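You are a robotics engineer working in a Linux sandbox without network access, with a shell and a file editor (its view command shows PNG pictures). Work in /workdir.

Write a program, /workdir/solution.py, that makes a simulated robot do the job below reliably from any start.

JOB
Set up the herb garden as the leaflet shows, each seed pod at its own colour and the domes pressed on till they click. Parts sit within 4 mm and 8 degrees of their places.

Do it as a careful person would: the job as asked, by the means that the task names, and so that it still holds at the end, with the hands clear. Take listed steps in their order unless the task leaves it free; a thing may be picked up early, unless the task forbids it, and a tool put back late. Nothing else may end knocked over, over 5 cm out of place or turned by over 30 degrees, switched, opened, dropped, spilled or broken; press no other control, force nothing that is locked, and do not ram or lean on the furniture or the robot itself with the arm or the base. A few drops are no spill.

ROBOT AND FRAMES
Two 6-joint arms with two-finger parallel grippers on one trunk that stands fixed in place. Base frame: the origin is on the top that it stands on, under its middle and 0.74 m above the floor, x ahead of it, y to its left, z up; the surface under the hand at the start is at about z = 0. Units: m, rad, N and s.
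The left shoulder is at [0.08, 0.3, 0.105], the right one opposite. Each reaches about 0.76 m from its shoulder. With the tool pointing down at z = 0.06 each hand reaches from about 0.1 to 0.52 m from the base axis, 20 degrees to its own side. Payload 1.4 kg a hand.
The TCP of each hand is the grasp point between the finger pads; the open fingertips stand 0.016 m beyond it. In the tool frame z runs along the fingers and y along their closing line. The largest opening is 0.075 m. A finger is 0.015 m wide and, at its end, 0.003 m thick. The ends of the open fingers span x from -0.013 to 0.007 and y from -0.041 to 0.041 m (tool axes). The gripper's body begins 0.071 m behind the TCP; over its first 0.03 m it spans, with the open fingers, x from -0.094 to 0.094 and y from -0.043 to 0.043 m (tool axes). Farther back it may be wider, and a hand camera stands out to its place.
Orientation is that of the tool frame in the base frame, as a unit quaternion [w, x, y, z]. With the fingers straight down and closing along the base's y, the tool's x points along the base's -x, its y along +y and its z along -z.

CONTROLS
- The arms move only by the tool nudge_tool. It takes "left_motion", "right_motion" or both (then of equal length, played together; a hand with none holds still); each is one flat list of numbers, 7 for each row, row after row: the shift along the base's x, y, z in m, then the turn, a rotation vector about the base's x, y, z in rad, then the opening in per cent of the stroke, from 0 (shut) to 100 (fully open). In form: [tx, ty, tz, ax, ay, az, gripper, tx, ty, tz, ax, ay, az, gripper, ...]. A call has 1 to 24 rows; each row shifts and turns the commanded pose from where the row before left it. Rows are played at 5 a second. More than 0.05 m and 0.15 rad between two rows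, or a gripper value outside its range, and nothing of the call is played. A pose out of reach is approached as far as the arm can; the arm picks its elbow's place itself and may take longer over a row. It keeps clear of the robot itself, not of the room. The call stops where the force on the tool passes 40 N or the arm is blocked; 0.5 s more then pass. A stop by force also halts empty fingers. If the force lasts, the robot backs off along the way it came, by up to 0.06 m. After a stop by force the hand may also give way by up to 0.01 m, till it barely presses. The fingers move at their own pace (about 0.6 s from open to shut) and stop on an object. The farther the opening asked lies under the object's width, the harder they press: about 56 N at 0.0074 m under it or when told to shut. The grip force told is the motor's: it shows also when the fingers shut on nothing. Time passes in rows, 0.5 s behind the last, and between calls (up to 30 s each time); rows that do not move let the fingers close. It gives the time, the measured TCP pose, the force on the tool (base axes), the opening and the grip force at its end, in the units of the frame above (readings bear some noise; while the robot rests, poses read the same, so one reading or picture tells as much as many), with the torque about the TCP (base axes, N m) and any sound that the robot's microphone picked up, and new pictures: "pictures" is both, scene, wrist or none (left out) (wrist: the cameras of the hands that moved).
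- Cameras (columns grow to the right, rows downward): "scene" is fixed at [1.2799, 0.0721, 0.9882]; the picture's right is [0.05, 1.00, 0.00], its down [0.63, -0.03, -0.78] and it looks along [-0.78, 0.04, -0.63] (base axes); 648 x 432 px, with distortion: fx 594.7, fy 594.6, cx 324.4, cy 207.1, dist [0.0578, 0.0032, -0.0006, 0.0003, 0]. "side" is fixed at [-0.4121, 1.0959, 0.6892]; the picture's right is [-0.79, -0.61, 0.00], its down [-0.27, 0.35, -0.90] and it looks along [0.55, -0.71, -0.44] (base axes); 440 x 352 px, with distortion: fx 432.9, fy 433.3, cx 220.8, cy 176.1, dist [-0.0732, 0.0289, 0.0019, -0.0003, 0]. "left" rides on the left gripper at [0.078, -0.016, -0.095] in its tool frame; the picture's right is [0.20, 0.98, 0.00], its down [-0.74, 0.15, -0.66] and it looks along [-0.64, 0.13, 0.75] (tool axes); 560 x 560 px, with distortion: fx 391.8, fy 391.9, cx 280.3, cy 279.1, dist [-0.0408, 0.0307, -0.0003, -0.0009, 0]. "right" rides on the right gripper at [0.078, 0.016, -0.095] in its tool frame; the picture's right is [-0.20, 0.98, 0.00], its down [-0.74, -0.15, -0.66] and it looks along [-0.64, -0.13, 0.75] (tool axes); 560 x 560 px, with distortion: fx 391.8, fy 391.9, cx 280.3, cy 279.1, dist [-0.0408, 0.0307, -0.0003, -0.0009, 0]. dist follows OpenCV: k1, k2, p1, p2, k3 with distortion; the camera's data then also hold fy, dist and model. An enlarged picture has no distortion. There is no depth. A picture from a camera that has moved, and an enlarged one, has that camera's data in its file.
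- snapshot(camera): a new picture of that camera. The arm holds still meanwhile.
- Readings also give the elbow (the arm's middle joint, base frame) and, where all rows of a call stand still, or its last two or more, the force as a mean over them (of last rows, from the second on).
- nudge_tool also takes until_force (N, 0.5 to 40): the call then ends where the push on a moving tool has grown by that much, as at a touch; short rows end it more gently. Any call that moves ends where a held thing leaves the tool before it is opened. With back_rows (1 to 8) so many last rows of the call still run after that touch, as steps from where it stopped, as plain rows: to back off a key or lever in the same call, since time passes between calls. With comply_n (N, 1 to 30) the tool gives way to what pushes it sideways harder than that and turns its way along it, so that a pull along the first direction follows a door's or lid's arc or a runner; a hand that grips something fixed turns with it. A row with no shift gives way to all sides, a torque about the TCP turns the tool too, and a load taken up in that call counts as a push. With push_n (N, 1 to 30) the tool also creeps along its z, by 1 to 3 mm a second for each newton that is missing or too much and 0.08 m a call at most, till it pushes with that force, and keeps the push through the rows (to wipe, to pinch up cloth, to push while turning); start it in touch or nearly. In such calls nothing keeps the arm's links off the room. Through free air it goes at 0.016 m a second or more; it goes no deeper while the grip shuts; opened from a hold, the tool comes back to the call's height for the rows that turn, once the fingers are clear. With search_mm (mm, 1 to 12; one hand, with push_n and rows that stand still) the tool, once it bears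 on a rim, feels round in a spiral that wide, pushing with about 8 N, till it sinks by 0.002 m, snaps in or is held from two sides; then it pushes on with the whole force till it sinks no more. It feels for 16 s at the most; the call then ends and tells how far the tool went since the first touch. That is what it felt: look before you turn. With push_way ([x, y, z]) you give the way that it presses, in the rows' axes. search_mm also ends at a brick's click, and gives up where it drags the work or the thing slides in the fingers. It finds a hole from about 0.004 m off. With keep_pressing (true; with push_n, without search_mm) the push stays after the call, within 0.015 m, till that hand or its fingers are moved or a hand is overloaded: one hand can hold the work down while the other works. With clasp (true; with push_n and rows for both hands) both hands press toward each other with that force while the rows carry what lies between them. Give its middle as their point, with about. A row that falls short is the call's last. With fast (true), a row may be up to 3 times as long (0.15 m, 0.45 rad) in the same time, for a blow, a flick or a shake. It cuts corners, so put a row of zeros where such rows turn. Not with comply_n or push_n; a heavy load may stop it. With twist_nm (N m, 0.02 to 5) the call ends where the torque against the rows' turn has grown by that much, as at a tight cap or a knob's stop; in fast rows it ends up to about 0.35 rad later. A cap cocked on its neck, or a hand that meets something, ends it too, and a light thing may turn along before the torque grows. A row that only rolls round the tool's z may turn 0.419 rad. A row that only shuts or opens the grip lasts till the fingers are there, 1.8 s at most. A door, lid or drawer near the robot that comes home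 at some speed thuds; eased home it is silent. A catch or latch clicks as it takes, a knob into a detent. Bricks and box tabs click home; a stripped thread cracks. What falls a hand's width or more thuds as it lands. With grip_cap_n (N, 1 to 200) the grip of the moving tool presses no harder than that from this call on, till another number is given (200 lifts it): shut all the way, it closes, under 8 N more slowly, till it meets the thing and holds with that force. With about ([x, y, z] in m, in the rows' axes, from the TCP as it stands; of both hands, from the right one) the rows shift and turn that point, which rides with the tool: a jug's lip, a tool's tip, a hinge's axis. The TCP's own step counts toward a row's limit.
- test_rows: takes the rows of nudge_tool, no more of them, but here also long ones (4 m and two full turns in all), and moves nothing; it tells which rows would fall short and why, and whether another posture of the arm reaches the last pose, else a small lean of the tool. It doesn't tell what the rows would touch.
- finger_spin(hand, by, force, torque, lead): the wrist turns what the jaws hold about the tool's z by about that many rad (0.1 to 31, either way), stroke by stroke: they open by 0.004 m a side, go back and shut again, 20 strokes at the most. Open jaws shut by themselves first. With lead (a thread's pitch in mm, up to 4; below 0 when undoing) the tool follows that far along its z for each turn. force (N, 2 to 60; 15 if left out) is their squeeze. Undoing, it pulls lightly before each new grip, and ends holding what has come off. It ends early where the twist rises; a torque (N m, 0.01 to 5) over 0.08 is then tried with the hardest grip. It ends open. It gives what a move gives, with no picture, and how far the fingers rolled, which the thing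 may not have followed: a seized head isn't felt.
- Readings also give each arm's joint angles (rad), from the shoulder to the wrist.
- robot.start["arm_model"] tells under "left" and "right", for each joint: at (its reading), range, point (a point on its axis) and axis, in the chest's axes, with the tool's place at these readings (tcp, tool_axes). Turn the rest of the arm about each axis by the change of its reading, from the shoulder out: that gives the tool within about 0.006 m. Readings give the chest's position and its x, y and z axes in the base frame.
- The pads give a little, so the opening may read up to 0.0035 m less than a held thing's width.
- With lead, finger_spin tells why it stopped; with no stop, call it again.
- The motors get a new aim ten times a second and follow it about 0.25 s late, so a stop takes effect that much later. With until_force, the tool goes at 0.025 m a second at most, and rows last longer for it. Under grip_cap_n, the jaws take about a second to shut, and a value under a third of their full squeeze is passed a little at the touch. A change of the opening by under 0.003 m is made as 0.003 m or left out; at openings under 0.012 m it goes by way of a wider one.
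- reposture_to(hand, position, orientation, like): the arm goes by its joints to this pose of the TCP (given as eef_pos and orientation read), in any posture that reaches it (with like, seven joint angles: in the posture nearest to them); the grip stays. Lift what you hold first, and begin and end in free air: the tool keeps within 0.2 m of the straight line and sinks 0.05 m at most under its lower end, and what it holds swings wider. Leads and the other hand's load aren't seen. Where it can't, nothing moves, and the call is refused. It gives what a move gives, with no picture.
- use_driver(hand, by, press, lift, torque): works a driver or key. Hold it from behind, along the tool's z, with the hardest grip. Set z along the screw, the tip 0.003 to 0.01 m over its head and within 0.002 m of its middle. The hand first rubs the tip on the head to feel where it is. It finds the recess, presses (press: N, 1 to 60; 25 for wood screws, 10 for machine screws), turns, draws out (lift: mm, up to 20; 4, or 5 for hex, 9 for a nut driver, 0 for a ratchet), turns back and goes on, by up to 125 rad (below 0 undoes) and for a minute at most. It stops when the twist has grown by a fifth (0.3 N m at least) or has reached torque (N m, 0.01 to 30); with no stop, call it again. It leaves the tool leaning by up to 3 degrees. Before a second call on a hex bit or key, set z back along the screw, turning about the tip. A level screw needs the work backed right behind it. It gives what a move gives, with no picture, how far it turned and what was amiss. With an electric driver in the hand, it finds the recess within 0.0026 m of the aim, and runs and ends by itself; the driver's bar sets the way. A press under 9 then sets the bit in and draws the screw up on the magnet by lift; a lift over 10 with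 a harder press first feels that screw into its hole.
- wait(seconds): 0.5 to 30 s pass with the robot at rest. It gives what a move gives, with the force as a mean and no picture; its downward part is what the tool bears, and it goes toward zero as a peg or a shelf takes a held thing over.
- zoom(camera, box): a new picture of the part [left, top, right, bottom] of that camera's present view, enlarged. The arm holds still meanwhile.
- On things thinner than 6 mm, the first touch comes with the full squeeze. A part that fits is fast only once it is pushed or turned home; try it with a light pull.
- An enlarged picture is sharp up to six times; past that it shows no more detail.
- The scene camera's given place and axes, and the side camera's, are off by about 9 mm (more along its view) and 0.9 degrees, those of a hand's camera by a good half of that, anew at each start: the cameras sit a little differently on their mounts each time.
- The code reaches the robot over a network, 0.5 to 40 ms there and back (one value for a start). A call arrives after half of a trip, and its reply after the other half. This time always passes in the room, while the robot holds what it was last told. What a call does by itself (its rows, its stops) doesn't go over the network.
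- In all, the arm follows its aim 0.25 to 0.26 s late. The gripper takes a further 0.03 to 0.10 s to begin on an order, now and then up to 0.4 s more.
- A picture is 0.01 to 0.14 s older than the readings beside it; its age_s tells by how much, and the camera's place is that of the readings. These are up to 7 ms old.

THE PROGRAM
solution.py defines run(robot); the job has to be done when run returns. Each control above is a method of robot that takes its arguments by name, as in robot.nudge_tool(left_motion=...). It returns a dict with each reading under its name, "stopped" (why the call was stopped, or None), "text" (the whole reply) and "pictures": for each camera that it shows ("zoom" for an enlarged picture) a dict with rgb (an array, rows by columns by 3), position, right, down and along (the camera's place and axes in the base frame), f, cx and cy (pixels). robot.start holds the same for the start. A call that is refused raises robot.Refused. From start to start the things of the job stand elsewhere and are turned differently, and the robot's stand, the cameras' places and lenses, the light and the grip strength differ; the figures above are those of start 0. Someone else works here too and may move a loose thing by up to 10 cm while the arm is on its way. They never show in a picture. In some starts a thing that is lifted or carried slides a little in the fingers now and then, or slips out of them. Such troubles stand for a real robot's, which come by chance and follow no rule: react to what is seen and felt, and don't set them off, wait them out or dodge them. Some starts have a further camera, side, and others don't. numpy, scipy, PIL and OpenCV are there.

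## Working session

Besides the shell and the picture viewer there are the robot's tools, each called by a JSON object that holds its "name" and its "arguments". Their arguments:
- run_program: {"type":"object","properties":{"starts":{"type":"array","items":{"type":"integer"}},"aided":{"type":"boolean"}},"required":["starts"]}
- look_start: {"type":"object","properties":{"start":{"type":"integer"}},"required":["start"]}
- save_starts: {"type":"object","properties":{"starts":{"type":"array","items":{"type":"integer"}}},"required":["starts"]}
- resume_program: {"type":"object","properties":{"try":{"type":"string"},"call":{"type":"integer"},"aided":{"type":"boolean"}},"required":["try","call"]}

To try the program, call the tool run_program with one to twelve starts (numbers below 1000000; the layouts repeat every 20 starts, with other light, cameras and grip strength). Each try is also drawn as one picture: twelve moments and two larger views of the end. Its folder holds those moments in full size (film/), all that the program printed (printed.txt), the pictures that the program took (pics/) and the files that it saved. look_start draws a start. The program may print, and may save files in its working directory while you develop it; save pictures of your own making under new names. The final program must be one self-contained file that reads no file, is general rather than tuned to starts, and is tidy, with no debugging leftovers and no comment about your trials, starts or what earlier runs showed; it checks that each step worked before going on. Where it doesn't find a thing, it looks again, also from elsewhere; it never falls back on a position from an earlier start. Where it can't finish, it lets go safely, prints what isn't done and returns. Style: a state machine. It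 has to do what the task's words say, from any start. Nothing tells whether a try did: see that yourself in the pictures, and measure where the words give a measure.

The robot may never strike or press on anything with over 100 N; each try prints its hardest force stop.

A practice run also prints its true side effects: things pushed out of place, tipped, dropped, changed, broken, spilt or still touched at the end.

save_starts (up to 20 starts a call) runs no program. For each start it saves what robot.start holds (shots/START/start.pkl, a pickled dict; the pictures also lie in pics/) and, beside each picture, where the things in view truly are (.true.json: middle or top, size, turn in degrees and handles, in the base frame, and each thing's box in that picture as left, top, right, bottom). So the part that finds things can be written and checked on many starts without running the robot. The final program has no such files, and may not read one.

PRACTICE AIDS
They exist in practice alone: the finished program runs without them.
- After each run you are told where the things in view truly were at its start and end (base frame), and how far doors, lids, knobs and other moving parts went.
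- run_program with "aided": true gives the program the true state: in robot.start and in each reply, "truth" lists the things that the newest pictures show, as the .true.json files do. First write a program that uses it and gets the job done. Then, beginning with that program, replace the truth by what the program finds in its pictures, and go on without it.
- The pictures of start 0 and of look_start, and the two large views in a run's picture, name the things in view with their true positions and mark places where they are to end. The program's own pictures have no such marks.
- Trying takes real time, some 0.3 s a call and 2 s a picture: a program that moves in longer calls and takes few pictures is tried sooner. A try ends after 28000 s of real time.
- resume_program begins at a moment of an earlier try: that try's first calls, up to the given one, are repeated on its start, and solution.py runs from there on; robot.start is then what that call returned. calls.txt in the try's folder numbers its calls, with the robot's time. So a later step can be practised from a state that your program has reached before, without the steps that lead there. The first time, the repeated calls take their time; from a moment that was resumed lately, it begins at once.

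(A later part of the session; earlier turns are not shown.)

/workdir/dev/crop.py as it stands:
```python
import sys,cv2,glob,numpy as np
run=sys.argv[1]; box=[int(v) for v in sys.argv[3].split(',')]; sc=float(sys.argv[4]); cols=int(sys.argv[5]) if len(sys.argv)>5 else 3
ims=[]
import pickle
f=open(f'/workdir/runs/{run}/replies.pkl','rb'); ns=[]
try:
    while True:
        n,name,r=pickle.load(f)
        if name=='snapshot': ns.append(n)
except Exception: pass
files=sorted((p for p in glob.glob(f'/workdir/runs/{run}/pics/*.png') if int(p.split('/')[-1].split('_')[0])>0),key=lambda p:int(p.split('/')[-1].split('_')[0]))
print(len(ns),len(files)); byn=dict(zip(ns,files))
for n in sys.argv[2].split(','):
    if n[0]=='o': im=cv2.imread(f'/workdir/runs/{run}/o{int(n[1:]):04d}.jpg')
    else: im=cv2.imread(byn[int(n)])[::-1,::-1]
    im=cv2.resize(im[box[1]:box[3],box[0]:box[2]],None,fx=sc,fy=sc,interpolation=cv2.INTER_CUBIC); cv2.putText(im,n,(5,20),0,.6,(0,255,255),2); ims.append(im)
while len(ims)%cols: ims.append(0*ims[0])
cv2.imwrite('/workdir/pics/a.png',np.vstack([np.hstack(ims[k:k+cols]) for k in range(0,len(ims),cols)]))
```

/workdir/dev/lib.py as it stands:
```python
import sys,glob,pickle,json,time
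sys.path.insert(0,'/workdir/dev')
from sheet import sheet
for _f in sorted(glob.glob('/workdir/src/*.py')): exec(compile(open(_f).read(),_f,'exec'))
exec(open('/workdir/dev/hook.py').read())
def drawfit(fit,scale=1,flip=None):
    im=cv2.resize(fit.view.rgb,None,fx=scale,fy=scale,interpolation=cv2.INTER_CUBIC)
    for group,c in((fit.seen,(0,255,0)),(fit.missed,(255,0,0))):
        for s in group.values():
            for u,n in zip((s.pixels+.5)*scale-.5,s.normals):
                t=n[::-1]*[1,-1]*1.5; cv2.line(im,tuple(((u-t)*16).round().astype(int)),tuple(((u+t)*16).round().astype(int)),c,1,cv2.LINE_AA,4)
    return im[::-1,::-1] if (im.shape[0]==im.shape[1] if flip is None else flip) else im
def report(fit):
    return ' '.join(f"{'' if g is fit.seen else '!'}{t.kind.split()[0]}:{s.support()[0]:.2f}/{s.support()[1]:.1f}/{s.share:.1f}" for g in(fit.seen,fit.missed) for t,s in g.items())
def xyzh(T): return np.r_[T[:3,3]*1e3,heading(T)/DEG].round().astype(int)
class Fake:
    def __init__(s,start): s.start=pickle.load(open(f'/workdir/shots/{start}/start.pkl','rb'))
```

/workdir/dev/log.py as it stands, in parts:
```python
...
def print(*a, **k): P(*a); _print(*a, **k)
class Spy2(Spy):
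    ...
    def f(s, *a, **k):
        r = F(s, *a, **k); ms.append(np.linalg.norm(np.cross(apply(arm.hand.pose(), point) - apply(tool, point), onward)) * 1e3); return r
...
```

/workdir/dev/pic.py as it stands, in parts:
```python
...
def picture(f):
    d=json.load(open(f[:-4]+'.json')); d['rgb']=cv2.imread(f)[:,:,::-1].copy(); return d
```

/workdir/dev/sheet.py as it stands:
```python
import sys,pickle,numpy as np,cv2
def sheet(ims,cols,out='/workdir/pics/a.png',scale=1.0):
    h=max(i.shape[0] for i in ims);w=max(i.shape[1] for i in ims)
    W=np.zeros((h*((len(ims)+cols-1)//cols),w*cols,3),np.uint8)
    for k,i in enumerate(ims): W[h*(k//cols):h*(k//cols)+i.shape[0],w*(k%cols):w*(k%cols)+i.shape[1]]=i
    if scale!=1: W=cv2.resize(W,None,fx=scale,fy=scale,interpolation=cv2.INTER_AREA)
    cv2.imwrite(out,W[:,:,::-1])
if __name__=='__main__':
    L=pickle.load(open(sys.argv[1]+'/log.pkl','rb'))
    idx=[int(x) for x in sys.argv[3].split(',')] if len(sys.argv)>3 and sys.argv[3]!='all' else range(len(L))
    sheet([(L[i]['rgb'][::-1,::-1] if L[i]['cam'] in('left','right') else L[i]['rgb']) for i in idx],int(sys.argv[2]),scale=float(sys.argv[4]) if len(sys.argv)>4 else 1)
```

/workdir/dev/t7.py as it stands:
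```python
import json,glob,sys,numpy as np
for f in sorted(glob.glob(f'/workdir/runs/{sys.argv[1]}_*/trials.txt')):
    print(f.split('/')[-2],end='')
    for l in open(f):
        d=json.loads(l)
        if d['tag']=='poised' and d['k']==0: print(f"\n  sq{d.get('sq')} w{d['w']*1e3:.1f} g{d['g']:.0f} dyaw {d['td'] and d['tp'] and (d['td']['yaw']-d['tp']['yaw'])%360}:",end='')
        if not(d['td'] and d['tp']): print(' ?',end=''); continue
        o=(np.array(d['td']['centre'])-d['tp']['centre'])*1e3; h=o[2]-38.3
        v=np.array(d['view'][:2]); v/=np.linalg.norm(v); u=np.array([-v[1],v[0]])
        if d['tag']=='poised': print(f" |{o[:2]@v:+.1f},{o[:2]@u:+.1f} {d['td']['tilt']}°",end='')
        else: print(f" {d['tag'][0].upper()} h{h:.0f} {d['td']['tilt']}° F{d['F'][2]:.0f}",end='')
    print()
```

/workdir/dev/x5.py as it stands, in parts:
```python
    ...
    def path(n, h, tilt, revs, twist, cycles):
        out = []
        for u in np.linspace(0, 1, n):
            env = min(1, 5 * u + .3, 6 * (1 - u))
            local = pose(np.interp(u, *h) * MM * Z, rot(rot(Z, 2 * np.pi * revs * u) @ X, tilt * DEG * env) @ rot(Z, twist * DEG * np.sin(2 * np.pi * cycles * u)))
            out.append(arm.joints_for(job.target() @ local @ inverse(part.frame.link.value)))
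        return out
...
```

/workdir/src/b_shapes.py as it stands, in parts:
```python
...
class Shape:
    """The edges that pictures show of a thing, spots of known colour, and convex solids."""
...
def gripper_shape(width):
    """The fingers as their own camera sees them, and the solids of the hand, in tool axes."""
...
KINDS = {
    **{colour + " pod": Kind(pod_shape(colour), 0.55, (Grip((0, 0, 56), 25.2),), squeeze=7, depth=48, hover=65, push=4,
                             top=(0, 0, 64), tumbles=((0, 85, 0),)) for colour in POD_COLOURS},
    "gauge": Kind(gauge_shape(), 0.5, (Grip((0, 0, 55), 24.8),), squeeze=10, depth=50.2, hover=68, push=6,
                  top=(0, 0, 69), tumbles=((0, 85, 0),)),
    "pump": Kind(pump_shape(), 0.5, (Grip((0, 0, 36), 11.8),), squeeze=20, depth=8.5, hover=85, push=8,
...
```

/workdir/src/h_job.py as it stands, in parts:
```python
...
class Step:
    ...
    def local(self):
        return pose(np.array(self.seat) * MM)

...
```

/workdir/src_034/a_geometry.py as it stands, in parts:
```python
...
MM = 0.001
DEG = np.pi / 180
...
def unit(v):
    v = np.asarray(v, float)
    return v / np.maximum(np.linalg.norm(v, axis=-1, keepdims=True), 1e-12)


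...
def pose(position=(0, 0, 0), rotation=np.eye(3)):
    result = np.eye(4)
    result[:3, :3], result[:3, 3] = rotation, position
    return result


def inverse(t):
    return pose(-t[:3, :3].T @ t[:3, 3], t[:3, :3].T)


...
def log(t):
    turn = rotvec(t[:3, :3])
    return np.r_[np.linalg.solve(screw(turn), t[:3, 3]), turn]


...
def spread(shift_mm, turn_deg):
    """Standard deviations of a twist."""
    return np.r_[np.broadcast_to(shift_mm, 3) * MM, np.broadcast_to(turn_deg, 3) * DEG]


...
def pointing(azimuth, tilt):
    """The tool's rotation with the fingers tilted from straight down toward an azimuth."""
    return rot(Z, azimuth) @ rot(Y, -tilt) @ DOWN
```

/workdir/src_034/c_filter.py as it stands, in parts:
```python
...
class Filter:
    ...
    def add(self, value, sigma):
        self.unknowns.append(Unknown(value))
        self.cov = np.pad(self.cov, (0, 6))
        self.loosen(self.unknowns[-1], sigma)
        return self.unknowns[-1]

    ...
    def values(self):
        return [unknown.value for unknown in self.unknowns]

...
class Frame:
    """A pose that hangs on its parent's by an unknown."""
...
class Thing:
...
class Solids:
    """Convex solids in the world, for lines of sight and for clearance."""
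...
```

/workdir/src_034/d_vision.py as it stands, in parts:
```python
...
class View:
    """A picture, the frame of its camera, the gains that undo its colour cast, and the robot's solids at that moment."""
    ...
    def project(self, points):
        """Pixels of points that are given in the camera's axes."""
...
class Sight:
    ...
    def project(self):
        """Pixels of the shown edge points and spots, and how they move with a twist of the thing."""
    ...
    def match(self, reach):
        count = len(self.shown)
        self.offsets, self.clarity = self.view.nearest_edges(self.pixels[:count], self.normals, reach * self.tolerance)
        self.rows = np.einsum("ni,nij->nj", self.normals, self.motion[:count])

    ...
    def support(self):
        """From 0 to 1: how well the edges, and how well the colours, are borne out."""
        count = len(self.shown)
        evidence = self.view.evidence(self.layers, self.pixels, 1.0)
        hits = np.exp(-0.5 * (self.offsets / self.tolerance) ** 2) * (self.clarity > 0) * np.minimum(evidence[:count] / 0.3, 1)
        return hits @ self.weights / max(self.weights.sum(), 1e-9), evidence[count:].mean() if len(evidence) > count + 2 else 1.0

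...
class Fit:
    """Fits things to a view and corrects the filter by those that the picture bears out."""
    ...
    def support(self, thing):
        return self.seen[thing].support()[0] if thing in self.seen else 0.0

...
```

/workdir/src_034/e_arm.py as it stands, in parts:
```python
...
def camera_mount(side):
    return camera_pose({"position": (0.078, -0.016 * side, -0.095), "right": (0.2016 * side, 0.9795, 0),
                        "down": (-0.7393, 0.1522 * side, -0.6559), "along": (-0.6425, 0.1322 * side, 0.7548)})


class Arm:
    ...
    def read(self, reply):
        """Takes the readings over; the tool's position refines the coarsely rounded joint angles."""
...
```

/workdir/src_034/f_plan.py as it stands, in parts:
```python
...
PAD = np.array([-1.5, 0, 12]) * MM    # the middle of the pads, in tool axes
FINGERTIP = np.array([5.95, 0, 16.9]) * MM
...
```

```bash
cd /workdir; python dev/t7.py 037; tail -40 runs/037_start147/log.txt | cut -c1-200
```

```text
037_start147
  sq30 w43.7 g28 dyaw 59.0: |-4.0,-0.2 1° L h12 1° F11 P h12 0° F14 |-4.0,-0.2 1° L h12 0° F6 P h12 2° F13 |-4.0,-0.2 0° L h12 0° F9 P h12 0° F13 |-2.9,-1.2 1° L h12 1° F6 P h12 2° F12 |-3.0,-0.1 1° L h12 1° F4 P h12 2° F13 |-2.9,-1.2 0° L h12 0° F10 P h12 1° F13
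  sq16 w45.1 g14 dyaw 12.0: |-0.6,+0.8 1° L h12 1° F7 P h10 4° F12 |+0.6,-0.8 1° L h12 0° F10 P h10 4° F14 |+1.8,+2.6 1° L h4 0° F2 |+0.8,+0.6 1° L h12 1° F8 P h3 5° F12 |-1.2,+1.6 2° L h2 2° F2 |+0.8,+0.6 1° L h7 2° F3
  sq45 w44.0 g38 dyaw None: ? ? ? ? ? ? ? ? ? ? ? ? ? ? ? ?
@776 tank:74/4 dome:73/9 hand [-2.8 1.7 8.3 1.1 -3.3 -0.1] seat [-0.3 0.4 16.8 0. -0.1 -0.1]
@777 tank:74/4 dome:73/9 hand [-2.8 1.7 8.3 1.1 -3.3 -0.1] seat [-0.3 0.4 16.8 0. -0.1 -0.1]
@779 tank:74/4 dome:70/7 hand [-2.7 1.7 8.4 1. -3.6 -0.1] seat [-0.6 -0.2 6.1 -0.7 -0.3 -0.1]
#780 push_n=10 F [ 0 1 12] w 44.0 g 38 z 120.4
@781 tank:73/4 dome:80/6 hand [-2.3 1.4 8.4 0.4 -4.8 0.2] seat [-0.2 -0.6 5.8 -2.5 -2. -0.2]
@786 tank:70/4 dome:75/8 hand [-2.7 1.7 8.2 0.9 -3.6 -0. ] seat [ 0.3 -1.4 15.1 1. 1.2 0.1]
settle [0.7 0.2]
@789 tank:73/4 dome:76/9 hand [-2.8 1.7 8.3 1. -3.5 -0.1] seat [ 0.9 1. 16.7 0.2 0.2 -0.1]
settle [0.6]
@791 tank:72/4 dome:75/9 hand [-2.8 1.7 8.3 1. -3.4 -0.1] seat [ 0.7 0.7 16.3 -0. -0.1 0.2]
@792 tank:72/4 dome:75/9 hand [-2.8 1.7 8.3 1.1 -3.4 -0.1] seat [ 0.7 0.7 16.3 -0. -0.2 0.2]
@794 tank:74/4 dome:66/6 hand [-2.7 1.8 8.4 1.1 -3.7 -0.1] seat [-1. -0.6 6.1 -0.7 -0. 0.1]
#795 push_n=10 F [ 0 1 12] w 44.0 g 37 z 120.4
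@796 tank:73/4 dome:71/6 hand [-2.6 1.9 8.4 1.2 -4. -0.1] seat [-0.9 -0.7 5.9 -2.3 -0.6 0.2]
@801 tank:71/5 dome:72/9 hand [-2.7 1.8 8.4 1.1 -3.7 -0.1] seat [-2.8 -2. 15.6 0.3 0.7 -0. ]
settle [0.7 1. 1. 1.2]
@806 tank:73/5 dome:74/9 hand [-2.8 1.8 8.4 1.1 -3.6 -0.1] seat [ 0.3 1.5 15.9 0.3 0.1 -0.1]
settle [0.6]
@808 tank:71/5 dome:74/9 hand [-2.8 1.8 8.3 1.2 -3.6 -0.1] seat [-0.8 0.3 16.5 0. 0.1 0.1]
@809 tank:70/5 dome:73/9 hand [-2.8 1.9 8.3 1.2 -3.5 -0.1] seat [-0.8 0.3 16.5 0. 0.2 0.1]
@811 tank:74/4 dome:81/6 hand [-2.6 1.9 8.6 1.3 -3.9 -0.2] seat [ 0.8 -1.6 6.2 -0.8 -0.4 -0.1]
#812 push_n=10 F [ 0 0 13] w 44.0 g 37 z 120.9
@813 tank:75/4 dome:80/6 hand [-2.5 1.9 8.6 1.3 -4.2 -0.1] seat [ 0.9 -1.9 5.8 -2.8 -1.3 -0.2]
@818 tank:71/5 dome:73/8 hand [-2.7 1.9 8.5 1.3 -3.9 -0.2] seat [-0.4 -1. 16. 0.4 0.5 -0.4]
settle [0.2 1.2 0.8 0.3]
@823 tank:67/5 dome:74/9 hand [-2.8 1.8 8.5 1.2 -3.7 -0.1] seat [ 0.9 0.7 16.5 0.4 -0.2 0.2]
@824 tank:69/5 dome:74/9 hand [-2.8 1.8 8.4 1.2 -3.6 -0.1] seat [ 0.9 0.7 16.5 0.6 -0. 0.2]
@826 tank:70/4 dome:79/5 hand [-2.6 1.9 8.7 1.3 -4. -0.2] seat [ 0.7 -4.1 5.7 -0.8 -0.7 -0.3]
@830 tank:69/5 dome:73/9 hand [-2.7 1.9 8.5 1.3 -3.8 -0.2] seat [-0.6 -1. 20.6 -0.3 -0.4 -0.2]
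settle [1.1 0.5]
@833 tank:70/5 dome:72/9 hand [-2.7 1.9 8.5 1.3 -3.7 -0.1] seat [ 0.2 0.6 16.8 -0.2 -0.3 0.1]
@834 tank:71/5 dome:73/9 hand [-2.7 1.9 8.5 1.2 -3.7 -0.1] seat [ 0.2 0.6 16.8 -0.2 -0.4 0.1]
@836 tank:74/4 dome:67/8 hand [-2.7 1.8 8.5 1.2 -3.9 -0.1] seat [-0.2 0. 6.2 -0.5 -0.1 0.1]
#837 push_n=10 F [ 0 0 12] w 44.0 g 38 z 120.7
@838 tank:76/4 dome:64/7 hand [-2.7 1.8 8.3 1. -3.9 -0.1] seat [-0.4 -0.3 6.2 -1.6 -0.9 0. ]
ALIGN 841
#842 until_=12 !! stopped in row 7 (left hand): the force on the tool changed by as much as was asked; the commanded pose now lies on the row's line, as far along as the tool got F [ 2 -1 2] w 44.0 g 
#844 push_n=4 F [ 0 -2 7] w 44.0 g 38 z 121.5
Not done: dome, dome, post, lamp
DONE 849
```

```bash
cd /workdir && grep -n -A3 "grip_c=" runs/037_start147/log.txt | grep -E "grip_c|dome:" | cut -c1-160; for r in 035_start147 035_start140 035_start150; do awk '/^GRASP/{k=$4} /grip_c=/{ if(k=="dome") {print; c=2; k=""; next}} c>0&&/^@/{print; c--}' runs/$r/log.txt | head -9 | cut -c1-140; done; python dev/crop.py 037_start147 o792,o809 100,100,460,460 2 2 2>&1 | tail -3
```

```text
6:#389 grip_c=30 F [0 0 0] w 43.7 g 28 z 48.5
7-@390 dome:80/9 hand [-0.7 0.8 3.4 0.5 -1.9 -0.3]
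8-@392 dome:83/9 hand [-0.8 0.9 3.7 0.5 -2. -0.3]
70:#494 grip_c=30 F [-1 -1 2] w 44.8 g 28 z 115.6
71-@495 tank:81/3 dome:67/9 hand [-0.7 0.4 0.5 0.2 -0.9 -0.1] seat [ -1. 0.4 9.4 -13.7 -4.1 -15.1]
72-@497 tank:81/4 dome:71/9 hand [-0.9 0.5 1. 0.8 -0.8 -0.1] seat [ -1.5 1.4 29.7 -13.2 -3.4 -15. ]
94:#532 grip_c=10 F [0 0 0] w 0.0 g 12 z 169.0
95-@533 tank:75/4 dome:89/8 hand [14.4 1.4 58.7 0.3 11.1 -0.9] seat [-0.1 0.5 2.7 1.5 0.5 0. ]
97-@535 tank:71/4 dome:88/8 hand [11.8 0. 40.6 0.1 10.6 -0.3] seat [-0.1 0.5 2.5 1.7 0.6 0. ]
107:#549 grip_c=16 F [-1 2 0] w 45.1 g 14 z 49.6
108-@550 dome:83/9 hand [-1.3 0.2 -0.4 0.4 -0.1 -0.1]
109-@552 dome:84/9 hand [-1.5 0.4 0.2 0.4 -0.2 -0.1]
167:#650 grip_c=10 F [-1 0 0] w 0.0 g 10 z 169.8
168-@651 tank:77/4 dome:88/7 hand [17.3 -0.1 58.9 3. 2. 14.7] seat [-0.3 0. 1.8 1.5 -1.8 0. ]
170-@653 tank:73/4 dome:88/7 hand [14.5 -0.2 40. 3.1 1.8 14.9] seat [-0.4 0.1 1.8 1.6 -1.8 0. ]
181:#668 grip_c=45 F [ 1 -2 0] w 42.9 g 36 z 54.1
182-@669 dome:69/8 hand [-3.4 1. 5.1 0.5 -1.7 -0.3]
193:#689 grip_c=45 F [-2 6 0] w 42.9 g 38 z 56.9
194-@690 dome:73/8 hand [-0.1 1.1 8.9 -0.4 -2.3 0.1]
207:#714 grip_c=45 F [0 3 0] w 44.0 g 38 z 55.6
208-@715 dome:70/9 hand [-1.6 1.1 6.9 0.1 -1.2 -0.2]
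217:#733 grip_c=45 F [-2 2 0] w 44.0 g 38 z 52.9
218-@734 dome:73/9 hand [-3. 0.9 5.8 0.1 -1. -0.3]
230:#753 grip_c=45 F [-1 1 0] w 44.0 g 38 z 54.5
231-@754 dome:69/8 hand [-2.1 0.9 4. -0.5 -0.9 0.5]
232-@756 dome:77/9 hand [-2.9 1.7 7.3 1.1 -2.4 -0.1]
#389 grip_c=8 F [ 1 -3 1] w 45.5 g 9 z 48.8
@390 dome:85/9 hand [-1.1 0.2 0.3 0.2 -0.1 -0. ]
@392 dome:88/9 hand [-1.3 0.3 0.8 0.2 -0.1 -0.1]
#448 grip_c=8 F [0 0 0] w 45.5 g 10 z 52.4
@449 dome:85/9 hand [-0.8 0.1 1.7 0.3 0.1 0. ]
@451 dome:84/9 hand [-0.9 0.2 2. 0.4 0.1 -0. ]
#517 grip_c=8 F [ 1 -2 0] w 45.5 g 10 z 56.6
@518 dome:79/9 hand [-0.8 0.1 2.6 0. 0.4 -0.2]
@520 dome:78/9 hand [-1. 0.2 3. 0.4 0.5 -0.3]
#402 grip_c=8 F [-1 2 0] w 45.6 g 10 z 49.5
@403 dome:91/9 hand [-0.3 0.2 1.8 0.1 0.4 0.1]
@405 dome:93/9 hand [-0.4 0.1 2. 0.1 0.2 0.1]
#456 grip_c=8 F [-1 1 0] w 45.9 g 8 z 51.5
@457 dome:90/9 hand [-1.2 0.1 0.3 0.6 0. 0.2]
@459 dome:91/9 hand [-1.4 0.2 0.5 0.7 0.3 0.1]
#499 grip_c=8 F [-1 1 -1] w 47.1 g 9 z 57.2
@500 dome:85/9 hand [-0.4 0.2 1.1 0.7 0.4 -0.3]
@502 dome:80/9 hand [-0.5 0.3 1.2 0.7 0.5 -0.3]
#396 grip_c=8 F [0 1 0] w 45.4 g 10 z 47.5
@397 dome:93/9 hand [ 0.2 0. 0.4 0.2 -0.1 0.1]
@399 dome:93/9 hand [ 0.2 0.1 0.5 0.3 -0.1 0. ]
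#465 grip_c=8 F [-2 0 0] w 46.4 g 12 z 110.1
@466 tank:79/2 dome:84/8 hand [ 0. 0. -1.5 0.6 -1. -0.1] seat [ -0.4 0.6 6.4 -0.4 -13.9 -0.4]
@468 tank:75/3 dome:71/9 hand [-0. 0.1 -1.4 0.8 -1.3 -0.1] seat [ -1.4 1.9 29.5 -1. -13.7 -0.5]
#529 grip_c=8 F [ 0 -2 1] w 45.6 g 10 z 53.3
@530 dome:82/9 hand [ 1.2 -0.4 2.4 -0.6 0.5 0.1]
@532 dome:83/9 hand [ 0.9 -0.2 3.1 0. 0.7 0. ]
151 152
```

View /workdir/pics/a.png

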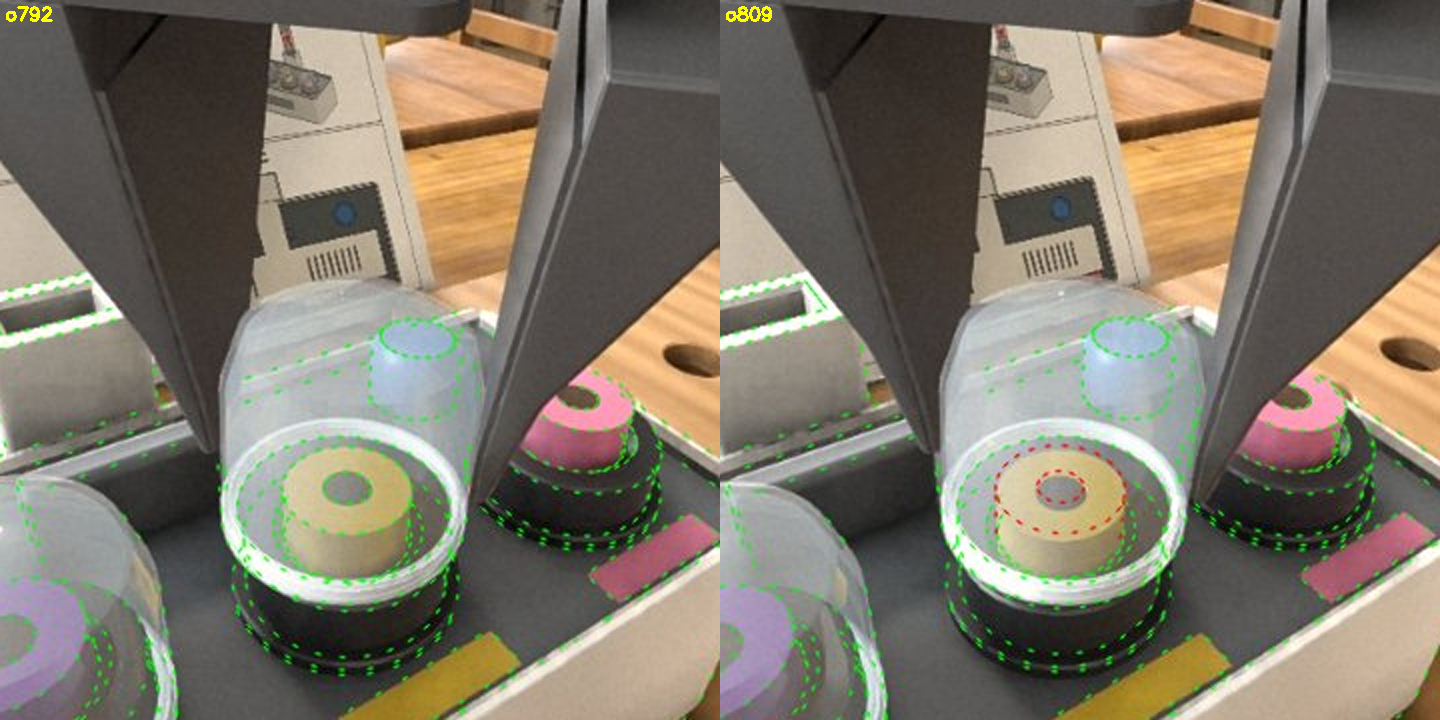

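```bash
cd /workdir && ls runs/037_start147/pics | head -8; cat dev/crop.py dev/pic.py
```

```text
424_left.json
424_left.png
428_left.json
428_left.png
430_left.json
430_left.png
434_left.json
434_left.png
import sys,cv2,glob,numpy as np
run=sys.argv[1]; box=[int(v) for v in sys.argv[3].split(',')]; sc=float(sys.argv[4]); cols=int(sys.argv[5]) if len(sys.argv)>5 else 3
ims=[]
import pickle
f=open(f'/workdir/runs/{run}/replies.pkl','rb'); ns=[]
try:
    while True:
        n,name,r=pickle.load(f)
        if name=='snapshot': ns.append(n)
except Exception: pass
files=sorted((p for p in glob.glob(f'/workdir/runs/{run}/pics/*.png') if int(p.split('/')[-1].split('_')[0])>0),key=lambda p:int(p.split('/')[-1].split('_')[0]))
print(len(ns),len(files)); byn=dict(zip(ns,files))
for n in sys.argv[2].split(','):
    if n[0]=='o': im=cv2.imread(f'/workdir/runs/{run}/o{int(n[1:]):04d}.jpg')
    else: im=cv2.imread(byn[int(n)])[::-1,::-1]
    im=cv2.resize(im[box[1]:box[3],box[0]:box[2]],None,fx=sc,fy=sc,interpolation=cv2.INTER_CUBIC); cv2.putText(im,n,(5,20),0,.6,(0,255,255),2); ims.append(im)
while len(ims)%cols: ims.append(0*ims[0])
cv2.imwrite('/workdir/pics/a.png',np.vstack([np.hstack(ims[k:k+cols]) for k in range(0,len(ims),cols)]))
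import glob,json,re,cv2,numpy as np
def pictures(run):
    calls=[int(l.split()[0]) for l in open(f'/workdir/runs/{run}/calls.txt') if l.split()[-1] in('snapshot','zoom')]
    fs=sorted((f for f in glob.glob(f'/workdir/runs/{run}/pics/*.png') if not f.split('/')[-1].startswith('000')),key=lambda f:int(f.split('/')[-1].split('_')[0]))
    assert len(fs)==len(calls),(len(fs),len(calls))
    return dict(zip(calls,fs))
def picture(f):
    d=json.load(open(f[:-4]+'.json')); d['rgb']=cv2.imread(f)[:,:,::-1].copy(); return d
```

```bash
cd /workdir && cat > dev/raw.py <<'E'
import sys,cv2,glob,numpy as np
def bycall(run):
    calls=[int(l.split()[0]) for l in open(f'/workdir/runs/{run}/calls.txt') if l.split()[-1] in('snapshot','zoom')]
    fs=sorted((f for f in glob.glob(f'/workdir/runs/{run}/pics/*.png') if not f.split('/')[-1].startswith('000')),key=lambda f:int(f.split('/')[-1].split('_')[0]))
    return dict(zip(calls[::-1],fs[::-1]))
if __name__=='__main__':
    box=[int(v) for v in sys.argv[2].split(',')]; sc=float(sys.argv[3]); cols=int(sys.argv[4]); ims=[]
    for item in sys.argv[1].split(','):
        if ':' in item: run,item=item.split(':'); b=bycall(run)
        im=cv2.imread(b[int(item)])[::-1,::-1]
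        im=cv2.resize(im[box[1]:box[3],box[0]:box[2]],None,fx=sc,fy=sc,interpolation=cv2.INTER_CUBIC); cv2.putText(im,item,(5,20),0,.6,(0,255,255),2); ims.append(im)
    while len(ims)%cols: ims.append(0*ims[0])
    cv2.imwrite('/workdir/pics/a.png',np.vstack([np.hstack(ims[k:k+cols]) for k in range(0,len(ims),cols)]))
E
grep -n -B4 -A2 "#389\|#549\|#753" runs/037_start147/log.txt | grep -E "^[0-9]+.[@#]" | cut -c1-110; python dev/raw.py 037_start147:386,390,546,550,750,754 180,210,380,430 2.4 4
```

```text
3-@385 dome:90/10 hand [ 1.7 2.2 41. -0.2 0.9 0.1]
4-@387 dome:89/10 hand [ 1.1 0.4 -1.2 0.1 0. -0.2]
6:#389 grip_c=30 F [0 0 0] w 43.7 g 28 z 48.5
7-@390 dome:80/9 hand [-0.7 0.8 3.4 0.5 -1.9 -0.3]
8-@392 dome:83/9 hand [-0.8 0.9 3.7 0.5 -2. -0.3]
104-@545 dome:91/10 hand [ 1.8 -0.8 41.6 0.2 0.3 -0.4]
105-@547 dome:85/10 hand [-0.1 -0.1 -2.3 -0. 0. -0. ]
107:#549 grip_c=16 F [-1 2 0] w 45.1 g 14 z 49.6
108-@550 dome:83/9 hand [-1.3 0.2 -0.4 0.4 -0.1 -0.1]
109-@552 dome:84/9 hand [-1.5 0.4 0.2 0.4 -0.2 -0.1]
227-@749 dome:81/10 hand [-1.5 1.9 40. -0.7 -0.1 -0.4]
228-@751 dome:79/10 hand [-0. 0.4 0.5 0.2 0.1 0.2]
230:#753 grip_c=45 F [-1 1 0] w 44.0 g 38 z 54.5
231-@754 dome:69/8 hand [-2.1 0.9 4. -0.5 -0.9 0.5]
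232-@756 dome:77/9 hand [-2.9 1.7 7.3 1.1 -2.4 -0.1]Traceback (most recent call last):
  File "/workdir/dev/raw.py", line 10, in <module>
    im=cv2.imread(b[int(item)])[::-1,::-1]
                  ~^^^^^^^^^^^
KeyError: 386
```

```bash
cd /workdir && python dev/raw.py 037_start147:387,390,547,550,751,756 180,210,380,430 2.4 4
```

```text
(no output)
```

View /workdir/pics/a.png

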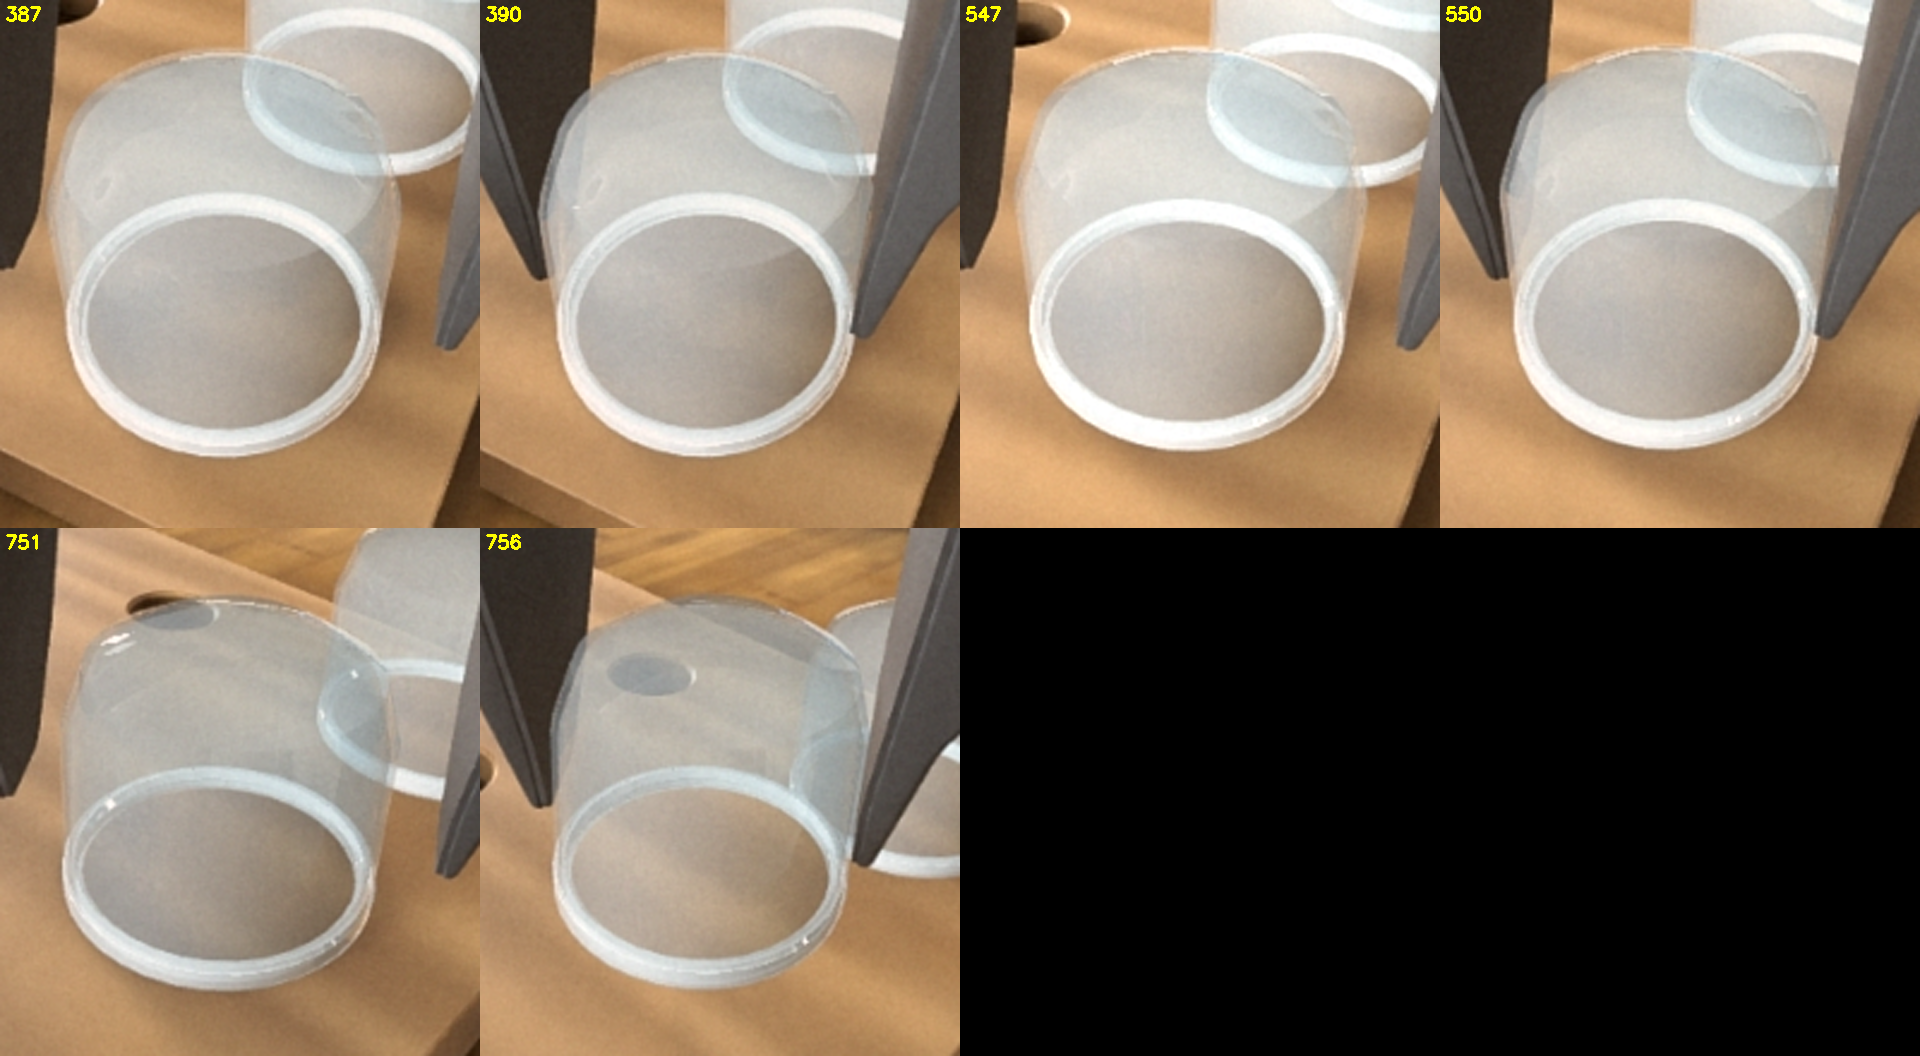

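```bash
cd /workdir && cat > dev/t8.py <<'E'
exec(open('/workdir/dev/lib.py').read())
from raw import bycall
from pic import picture
import re
def squashed(shape, axis, amount):
    s=copy.copy(shape); k=amount/48
    M=np.eye(3)-k*np.outer(axis,axis)
    class S(Shape):
        def outline(self,eye):
            p,t,w=Shape.outline(self,eye); return p@M,t,w
    s.__class__=S; return s
def fitone(pic,side,local,amount,sig):
    b=Filter(); cam=Frame(b,None,b.add(pose((0,0,1))@camera_mount(side),np.zeros(6)))
    fr=Frame(b,None,b.add(pose((0,0,1))@local,sig))
    axis=unit((local[:3,:3].T@Y)*[1,1,0])
    th=Thing('dome',squashed(KINDS['dome'].shape,axis,amount),fr,True)
    v=View(pic,cam,np.ones(3),Solids([(pose((0,0,1)),gripper_shape(pic['w']))]))
    for _ in range(2):
        st=b.cov.copy(); f=Fit(b,v,[th]); b.cov=st*.3
    s=f.seen.get(th)
    if not s: return None,0,9,None
    s.project(); s.match(2.5); rms=np.sqrt(np.average(np.minimum(s.offsets**2,1),weights=s.weights*s.clarity+1e-9))
    P=pose((0,0,-1))@fr.pose()
    return P,f.support(th),rms,f
if __name__=='__main__':
  for d in sorted(sum((glob.glob(f'/workdir/runs/{r}*') for r in sys.argv[1:]),[])):
    run=os.path.basename(d); files=bycall(run); L=open(d+'/log.txt').read().split('\n'); kind=None; last=None
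    for i,l in enumerate(L):
        if l.startswith('plan'): m=re.match(r'plan (\w+).*tilt (\d+).*\(0, 0, (\d+)\)',l); plan=m and (m[1],float(m[2]),float(m[3]))
        if l.startswith('GRASP'): kind='dome' if ('dome' in l or '037' in run) else None
        if l.startswith('@'): last=l
        m=re.match(r'#(\d+) grip_c=(\d+).* w ([\d.]+) g (\d+) z ([\d.]+)',l)
        if m and kind and float(m[5])<80:
            kind=None; n0=int(last.split()[0][1:]); n1=int(L[i+1].split()[0][1:]) if L[i+1][0]=='@' else None
            if not n1: continue
            side=1 if 'left' in files[n0] else -1
            tilt,z=(plan[1]*DEG,plan[2]) if '037' not in run else (25*DEG,11)
            tool=pose(np.array([0,0,z])*MM+Z*((FINGERTIP-PAD)@(np.sin(tilt),0,np.cos(tilt))),pointing(0,tilt))@pose(-PAD)
            p0=picture(files[n0]); p0['w']=.062; p1=picture(files[n1]); p1['w']=float(m[3])*MM
            P0,s0,r0,_=fitone(p0,side,inverse(tool),0,spread(3,(6,6,0)))
            if P0 is None: continue
            dep=lambda P: np.linalg.norm(P[:3,3]-camera_mount(side)[:3,3])*1e3
            A=np.arange(0,3.6,.5); R=[fitone(p1,side,P0,a,spread(2,(1.5,1.5,0))) for a in A]
            dd=[dep(r[0])-dep(P0) if r[0] is not None else np.nan for r in R]
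            print(run[-3:],m[1],'cap',m[2],'g',m[4],'w',m[3],'s0 %.2f/%.2f'%(s0,r0),'dd',np.round(dd,1),'rms',np.round([r[2]*100 for r in R]).astype(int),flush=True)
E
time python dev/t8.py 037 035_start14 035_start15 2>&1 | cut -c1-170
```

```text
140 402 cap 8 g 10 w 45.6 s0 0.96/0.31 dd [ 1.8  0.8 -0.3 -1.3 -2.4 -3.3 -4.1 -4.8] rms [37 28 25 28 36 50 60 72]
140 456 cap 8 g 8 w 45.9 s0 0.93/0.36 dd [ 1.2  0.1 -0.9 -1.8 -3.  -4.  -4.9 -5.2] rms [44 36 33 35 40 50 62 72]
140 499 cap 8 g 9 w 47.1 s0 0.86/0.57 dd [ 1.9  0.5 -0.2 -0.9 -2.  -3.3 -4.8 -5.5] rms [53 50 50 56 61 62 59 65]
140 543 cap 8 g 8 w 45.9 s0 0.79/0.58 dd [ 1.3  0.2 -0.9 -1.6 -2.5 -2.7 -2.2 -3.1] rms [55 53 52 60 64 74 75 76]
147 389 cap 8 g 9 w 45.5 s0 0.92/0.37 dd [ 3.2  2.3  1.3  0.2 -0.9 -1.9 -2.9 -3.9] rms [59 51 43 41 43 48 56 63]
147 448 cap 8 g 10 w 45.5 s0 0.90/0.42 dd [ 2.3  1.3  0.1 -0.7 -1.7 -2.7 -3.6 -4.5] rms [58 54 51 47 50 57 62 66]
147 517 cap 8 g 10 w 45.5 s0 0.81/0.57 dd [ 1.5  0.8  0.  -0.9 -1.7 -2.5 -3.6 -5. ] rms [63 62 60 60 62 66 67 68]
147 736 cap 8 g 9 w 45.5 s0 0.84/0.61 dd [ 2.1  1.5  0.7  0.  -0.7 -1.6 -1.5 -2. ] rms [65 63 61 56 60 66 76 77]
147 840 cap 8 g 7 w 46.6 s0 0.76/0.68 dd [ 0.4 -0.2 -1.  -2.  -3.2 -1.4 -1.5 -2. ] rms [63 61 65 68 71 78 76 78]
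149 389 cap 8 g 11 w 45.5 s0 0.95/0.28 dd [ 1.5  0.4 -0.7 -1.8 -2.9 -3.9 -4.7 -5.3] rms [39 30 24 25 33 45 60 70]
149 424 cap 8 g 11 w 47.0 s0 0.93/0.37 dd [ 1.9  0.8 -0.4 -1.5 -2.7 -3.7 -4.5 -4.9] rms [47 42 39 39 44 52 62 70]
149 463 cap 8 g 5 w 47.5 s0 0.89/0.47 dd [ 0.2 -0.9 -2.  -3.1 -4.2 -5.2 -6.  -4. ] rms [50 48 47 49 54 60 65 70]
149 509 cap 8 g 10 w 45.5 s0 0.78/0.63 dd [ 2.3  1.2  0.2 -0.8 -1.6 -2.6 -2.8 -3.3] rms [64 63 61 60 63 66 72 73]
150 396 cap 8 g 10 w 45.4 s0 0.96/0.23 dd [ 1.8  0.7 -0.5 -1.6 -2.7 -3.7 -3.4 -3.9] rms [43 33 24 25 33 48 66 75]
150 529 cap 8 g 10 w 45.6 s0 0.96/0.29 dd [ 3.6  2.5  1.3  0.1 -1.1 -2.3 -3.4 -4.3] rms [45 36 28 24 27 36 47 60]
150 579 cap 8 g 7 w 45.7 s0 0.92/0.46 dd [ 3.3  2.2  1.  -0.2 -1.5 -2.7 -3.9 -4.6] rms [54 49 44 41 40 44 49 62]
150 621 cap 8 g 8 w 47.3 s0 0.92/0.45 dd [ 2.5  1.3  0.2 -1.  -1.7 -3.  -4.3 -5.1] rms [48 44 41 41 49 53 52 62]
155 415 cap 8 g 11 w 45.5 s0 0.94/0.31 dd [ 1.8  0.7 -0.4 -1.5 -2.5 -3.3 -4.2 -4.9] rms [44 35 32 32 38 51 64 70]
155 473 cap 8 g 8 w 47.3 s0 0.89/0.45 dd [ 2.3  1.1 -0.  -1.2 -2.3 -3.4 -4.5 -5.3] rms [50 45 43 45 48 52 58 65]
155 519 cap 8 g 6 w 46.1 s0 0.88/0.52 dd [ 0.7 -0.1 -1.3 -2.1 -3.  -4.4 -5.2 -4.5] rms [51 51 50 57 64 63 70 75]
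155 572 cap 8 g 9 w 47.3 s0 0.89/0.52 dd [ 1.7  0.6 -0.6 -1.7 -2.7 -3.7 -5.1 -6.1] rms [56 53 49 49 57 56 60 66]
147 389 cap 30 g 28 w 43.7 s0 0.93/0.31 dd [ 4.5  3.9  3.1  2.   0.9 -0.1 -1.2 -2.4] rms [73 65 57 51 40 32 37 42]
147 549 cap 16 g 14 w 45.1 s0 0.91/0.40 dd [ 3.2  2.2  1.3  0.2 -1.  -2.  -3.1 -3.9] rms [62 57 52 47 45 47 53 62]
147 668 cap 45 g 36 w 42.9 s0 0.85/0.55 dd [ 0.3  1.8  2.   2.3  2.1  1.2  0.4 -0.5] rms [67 64 66 70 63 62 61 56]
147 689 cap 45 g 38 w 42.9 s0 0.89/0.48 dd [ 1.8  1.9  3.9  4.   3.   2.   0.9 -0.4] rms [69 61 67 61 59 55 53 48]
147 714 cap 45 g 38 w 44.0 s0 0.84/0.59 dd [ 1.7  1.5  1.9  2.6  2.1  1.4  0.1 -0.9] rms [71 68 69 68 63 63 62 59]
147 733 cap 45 g 38 w 44.0 s0 0.88/0.52 dd [-0.2  2.4  3.4  3.1  2.2  1.2  0.  -1.3] rms [69 69 68 64 61 59 55 52]
147 753 cap 45 g 38 w 44.0 s0 0.79/0.62 dd [-1.3  1.5  1.2  0.8  1.   0.4 -0.3 -1. ] rms [66 68 68 67 65 61 59 56]
real	0m26.575s
user	0m28.267s
sys	0m1.762s
```

```bash
cd /workdir && cat > dev/t9.py <<'E'
__name__='x'
exec(open('/workdir/dev/t8.py').read())
ims=[]
for run,n,tilt in(('035_start140',400,25),('035_start140',541,35),('035_start149',507,35),('035_start147',515,30)):
    files=bycall(run); n=max(k for k in files if k<=n); p=picture(files[n]); p['w']=.062; side=1 if 'left' in files[n] else -1; tilt*=DEG
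    tool=pose(np.array([0,0,11])*MM+Z*((FINGERTIP-PAD)@(np.sin(tilt),0,np.cos(tilt))),pointing(0,tilt))@pose(-PAD)
    P,s,r,f=fitone(p,side,inverse(tool),0,spread(3,(6,6,0)))
    print(n,s,r,np.degrees(np.arccos(-P[2,2])))
    k=5; im=drawfit(f,k,False); raw=cv2.resize(p['rgb'],None,fx=k,fy=k,interpolation=cv2.INTER_CUBIC); c=(list(f.seen.values())[0].pixels.mean(0)*k).astype(int)
    ims.append(im[c[1]-400:c[1]+500,c[0]-420:c[0]+420][::-1,::-1])
cv2.imwrite('pics/a.png',np.vstack([np.hstack(ims[:2]),np.hstack(ims[2:])])[:,:,::-1])
E
python dev/t9.py; grep -h "^plan" runs/035_start140/log.txt | sed -n 12,18p
```

```text
plan left cost 3.1 tilt 15 az -60>-46 (0, 0, 56) from [ 307. -103. 4.]
plan left cost 1.9 tilt 0 az -75>-31 (0, 0, 11) from [232. -42. 16.]
plan left cost 2.1 tilt 5 az -75>-46 (0, 0, 11) from [ 233. -104. 17.]
plan left cost 2.7 tilt 15 az -60>-46 (0, 0, 11) from [ 234. -166. 17.]
plan right cost 3.0 tilt 15 az 15>59 (0, 0, 11) from [ 235. -228. 17.]
plan right STAGE cost 3.0 tilt 25 az 0>0 (0, 0, 77) from [ 464. -224. 4.]
plan left cost 3.6 tilt 25 az 1>-1 (0, 0, 77) from [ 233. -101. 17.]Traceback (most recent call last):
  File "/workdir/dev/t9.py", line 2, in <module>
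    exec(open('/workdir/dev/t8.py').read())
    ~~~~^^^^^^^^^^^^^^^^^^^^^^^^^^^^^^^^^^^
  File "<string>", line 1, in <module>
  File "<string>", line 4, in <module>
  File "/workdir/src/h_job.py", line 33, in <module>
    @dataclass(eq=False)
     ~~~~~~~~~^^^^^^^^^^
    return _process_class(cls, init, repr, eq, order, unsafe_hash,
                          frozen, match_args, kw_only, slots,
                          weakref_slot)
    and _is_type(type, cls, dataclasses, dataclasses.KW_ONLY,
        ~~~~~~~~^^^^^^^^^^^^^^^^^^^^^^^^^^^^^^^^^^^^^^^^^^^^^
                 _is_kw_only))):
                 ^^^^^^^^^^^^
    ns = sys.modules.get(cls.__module__).__dict__
         ^^^^^^^^^^^^^^^^^^^^^^^^^^^^^^^^^^^^^^^^
AttributeError: 'NoneType' object has no attribute '__dict__'. Did you mean: '__dir__'?
```

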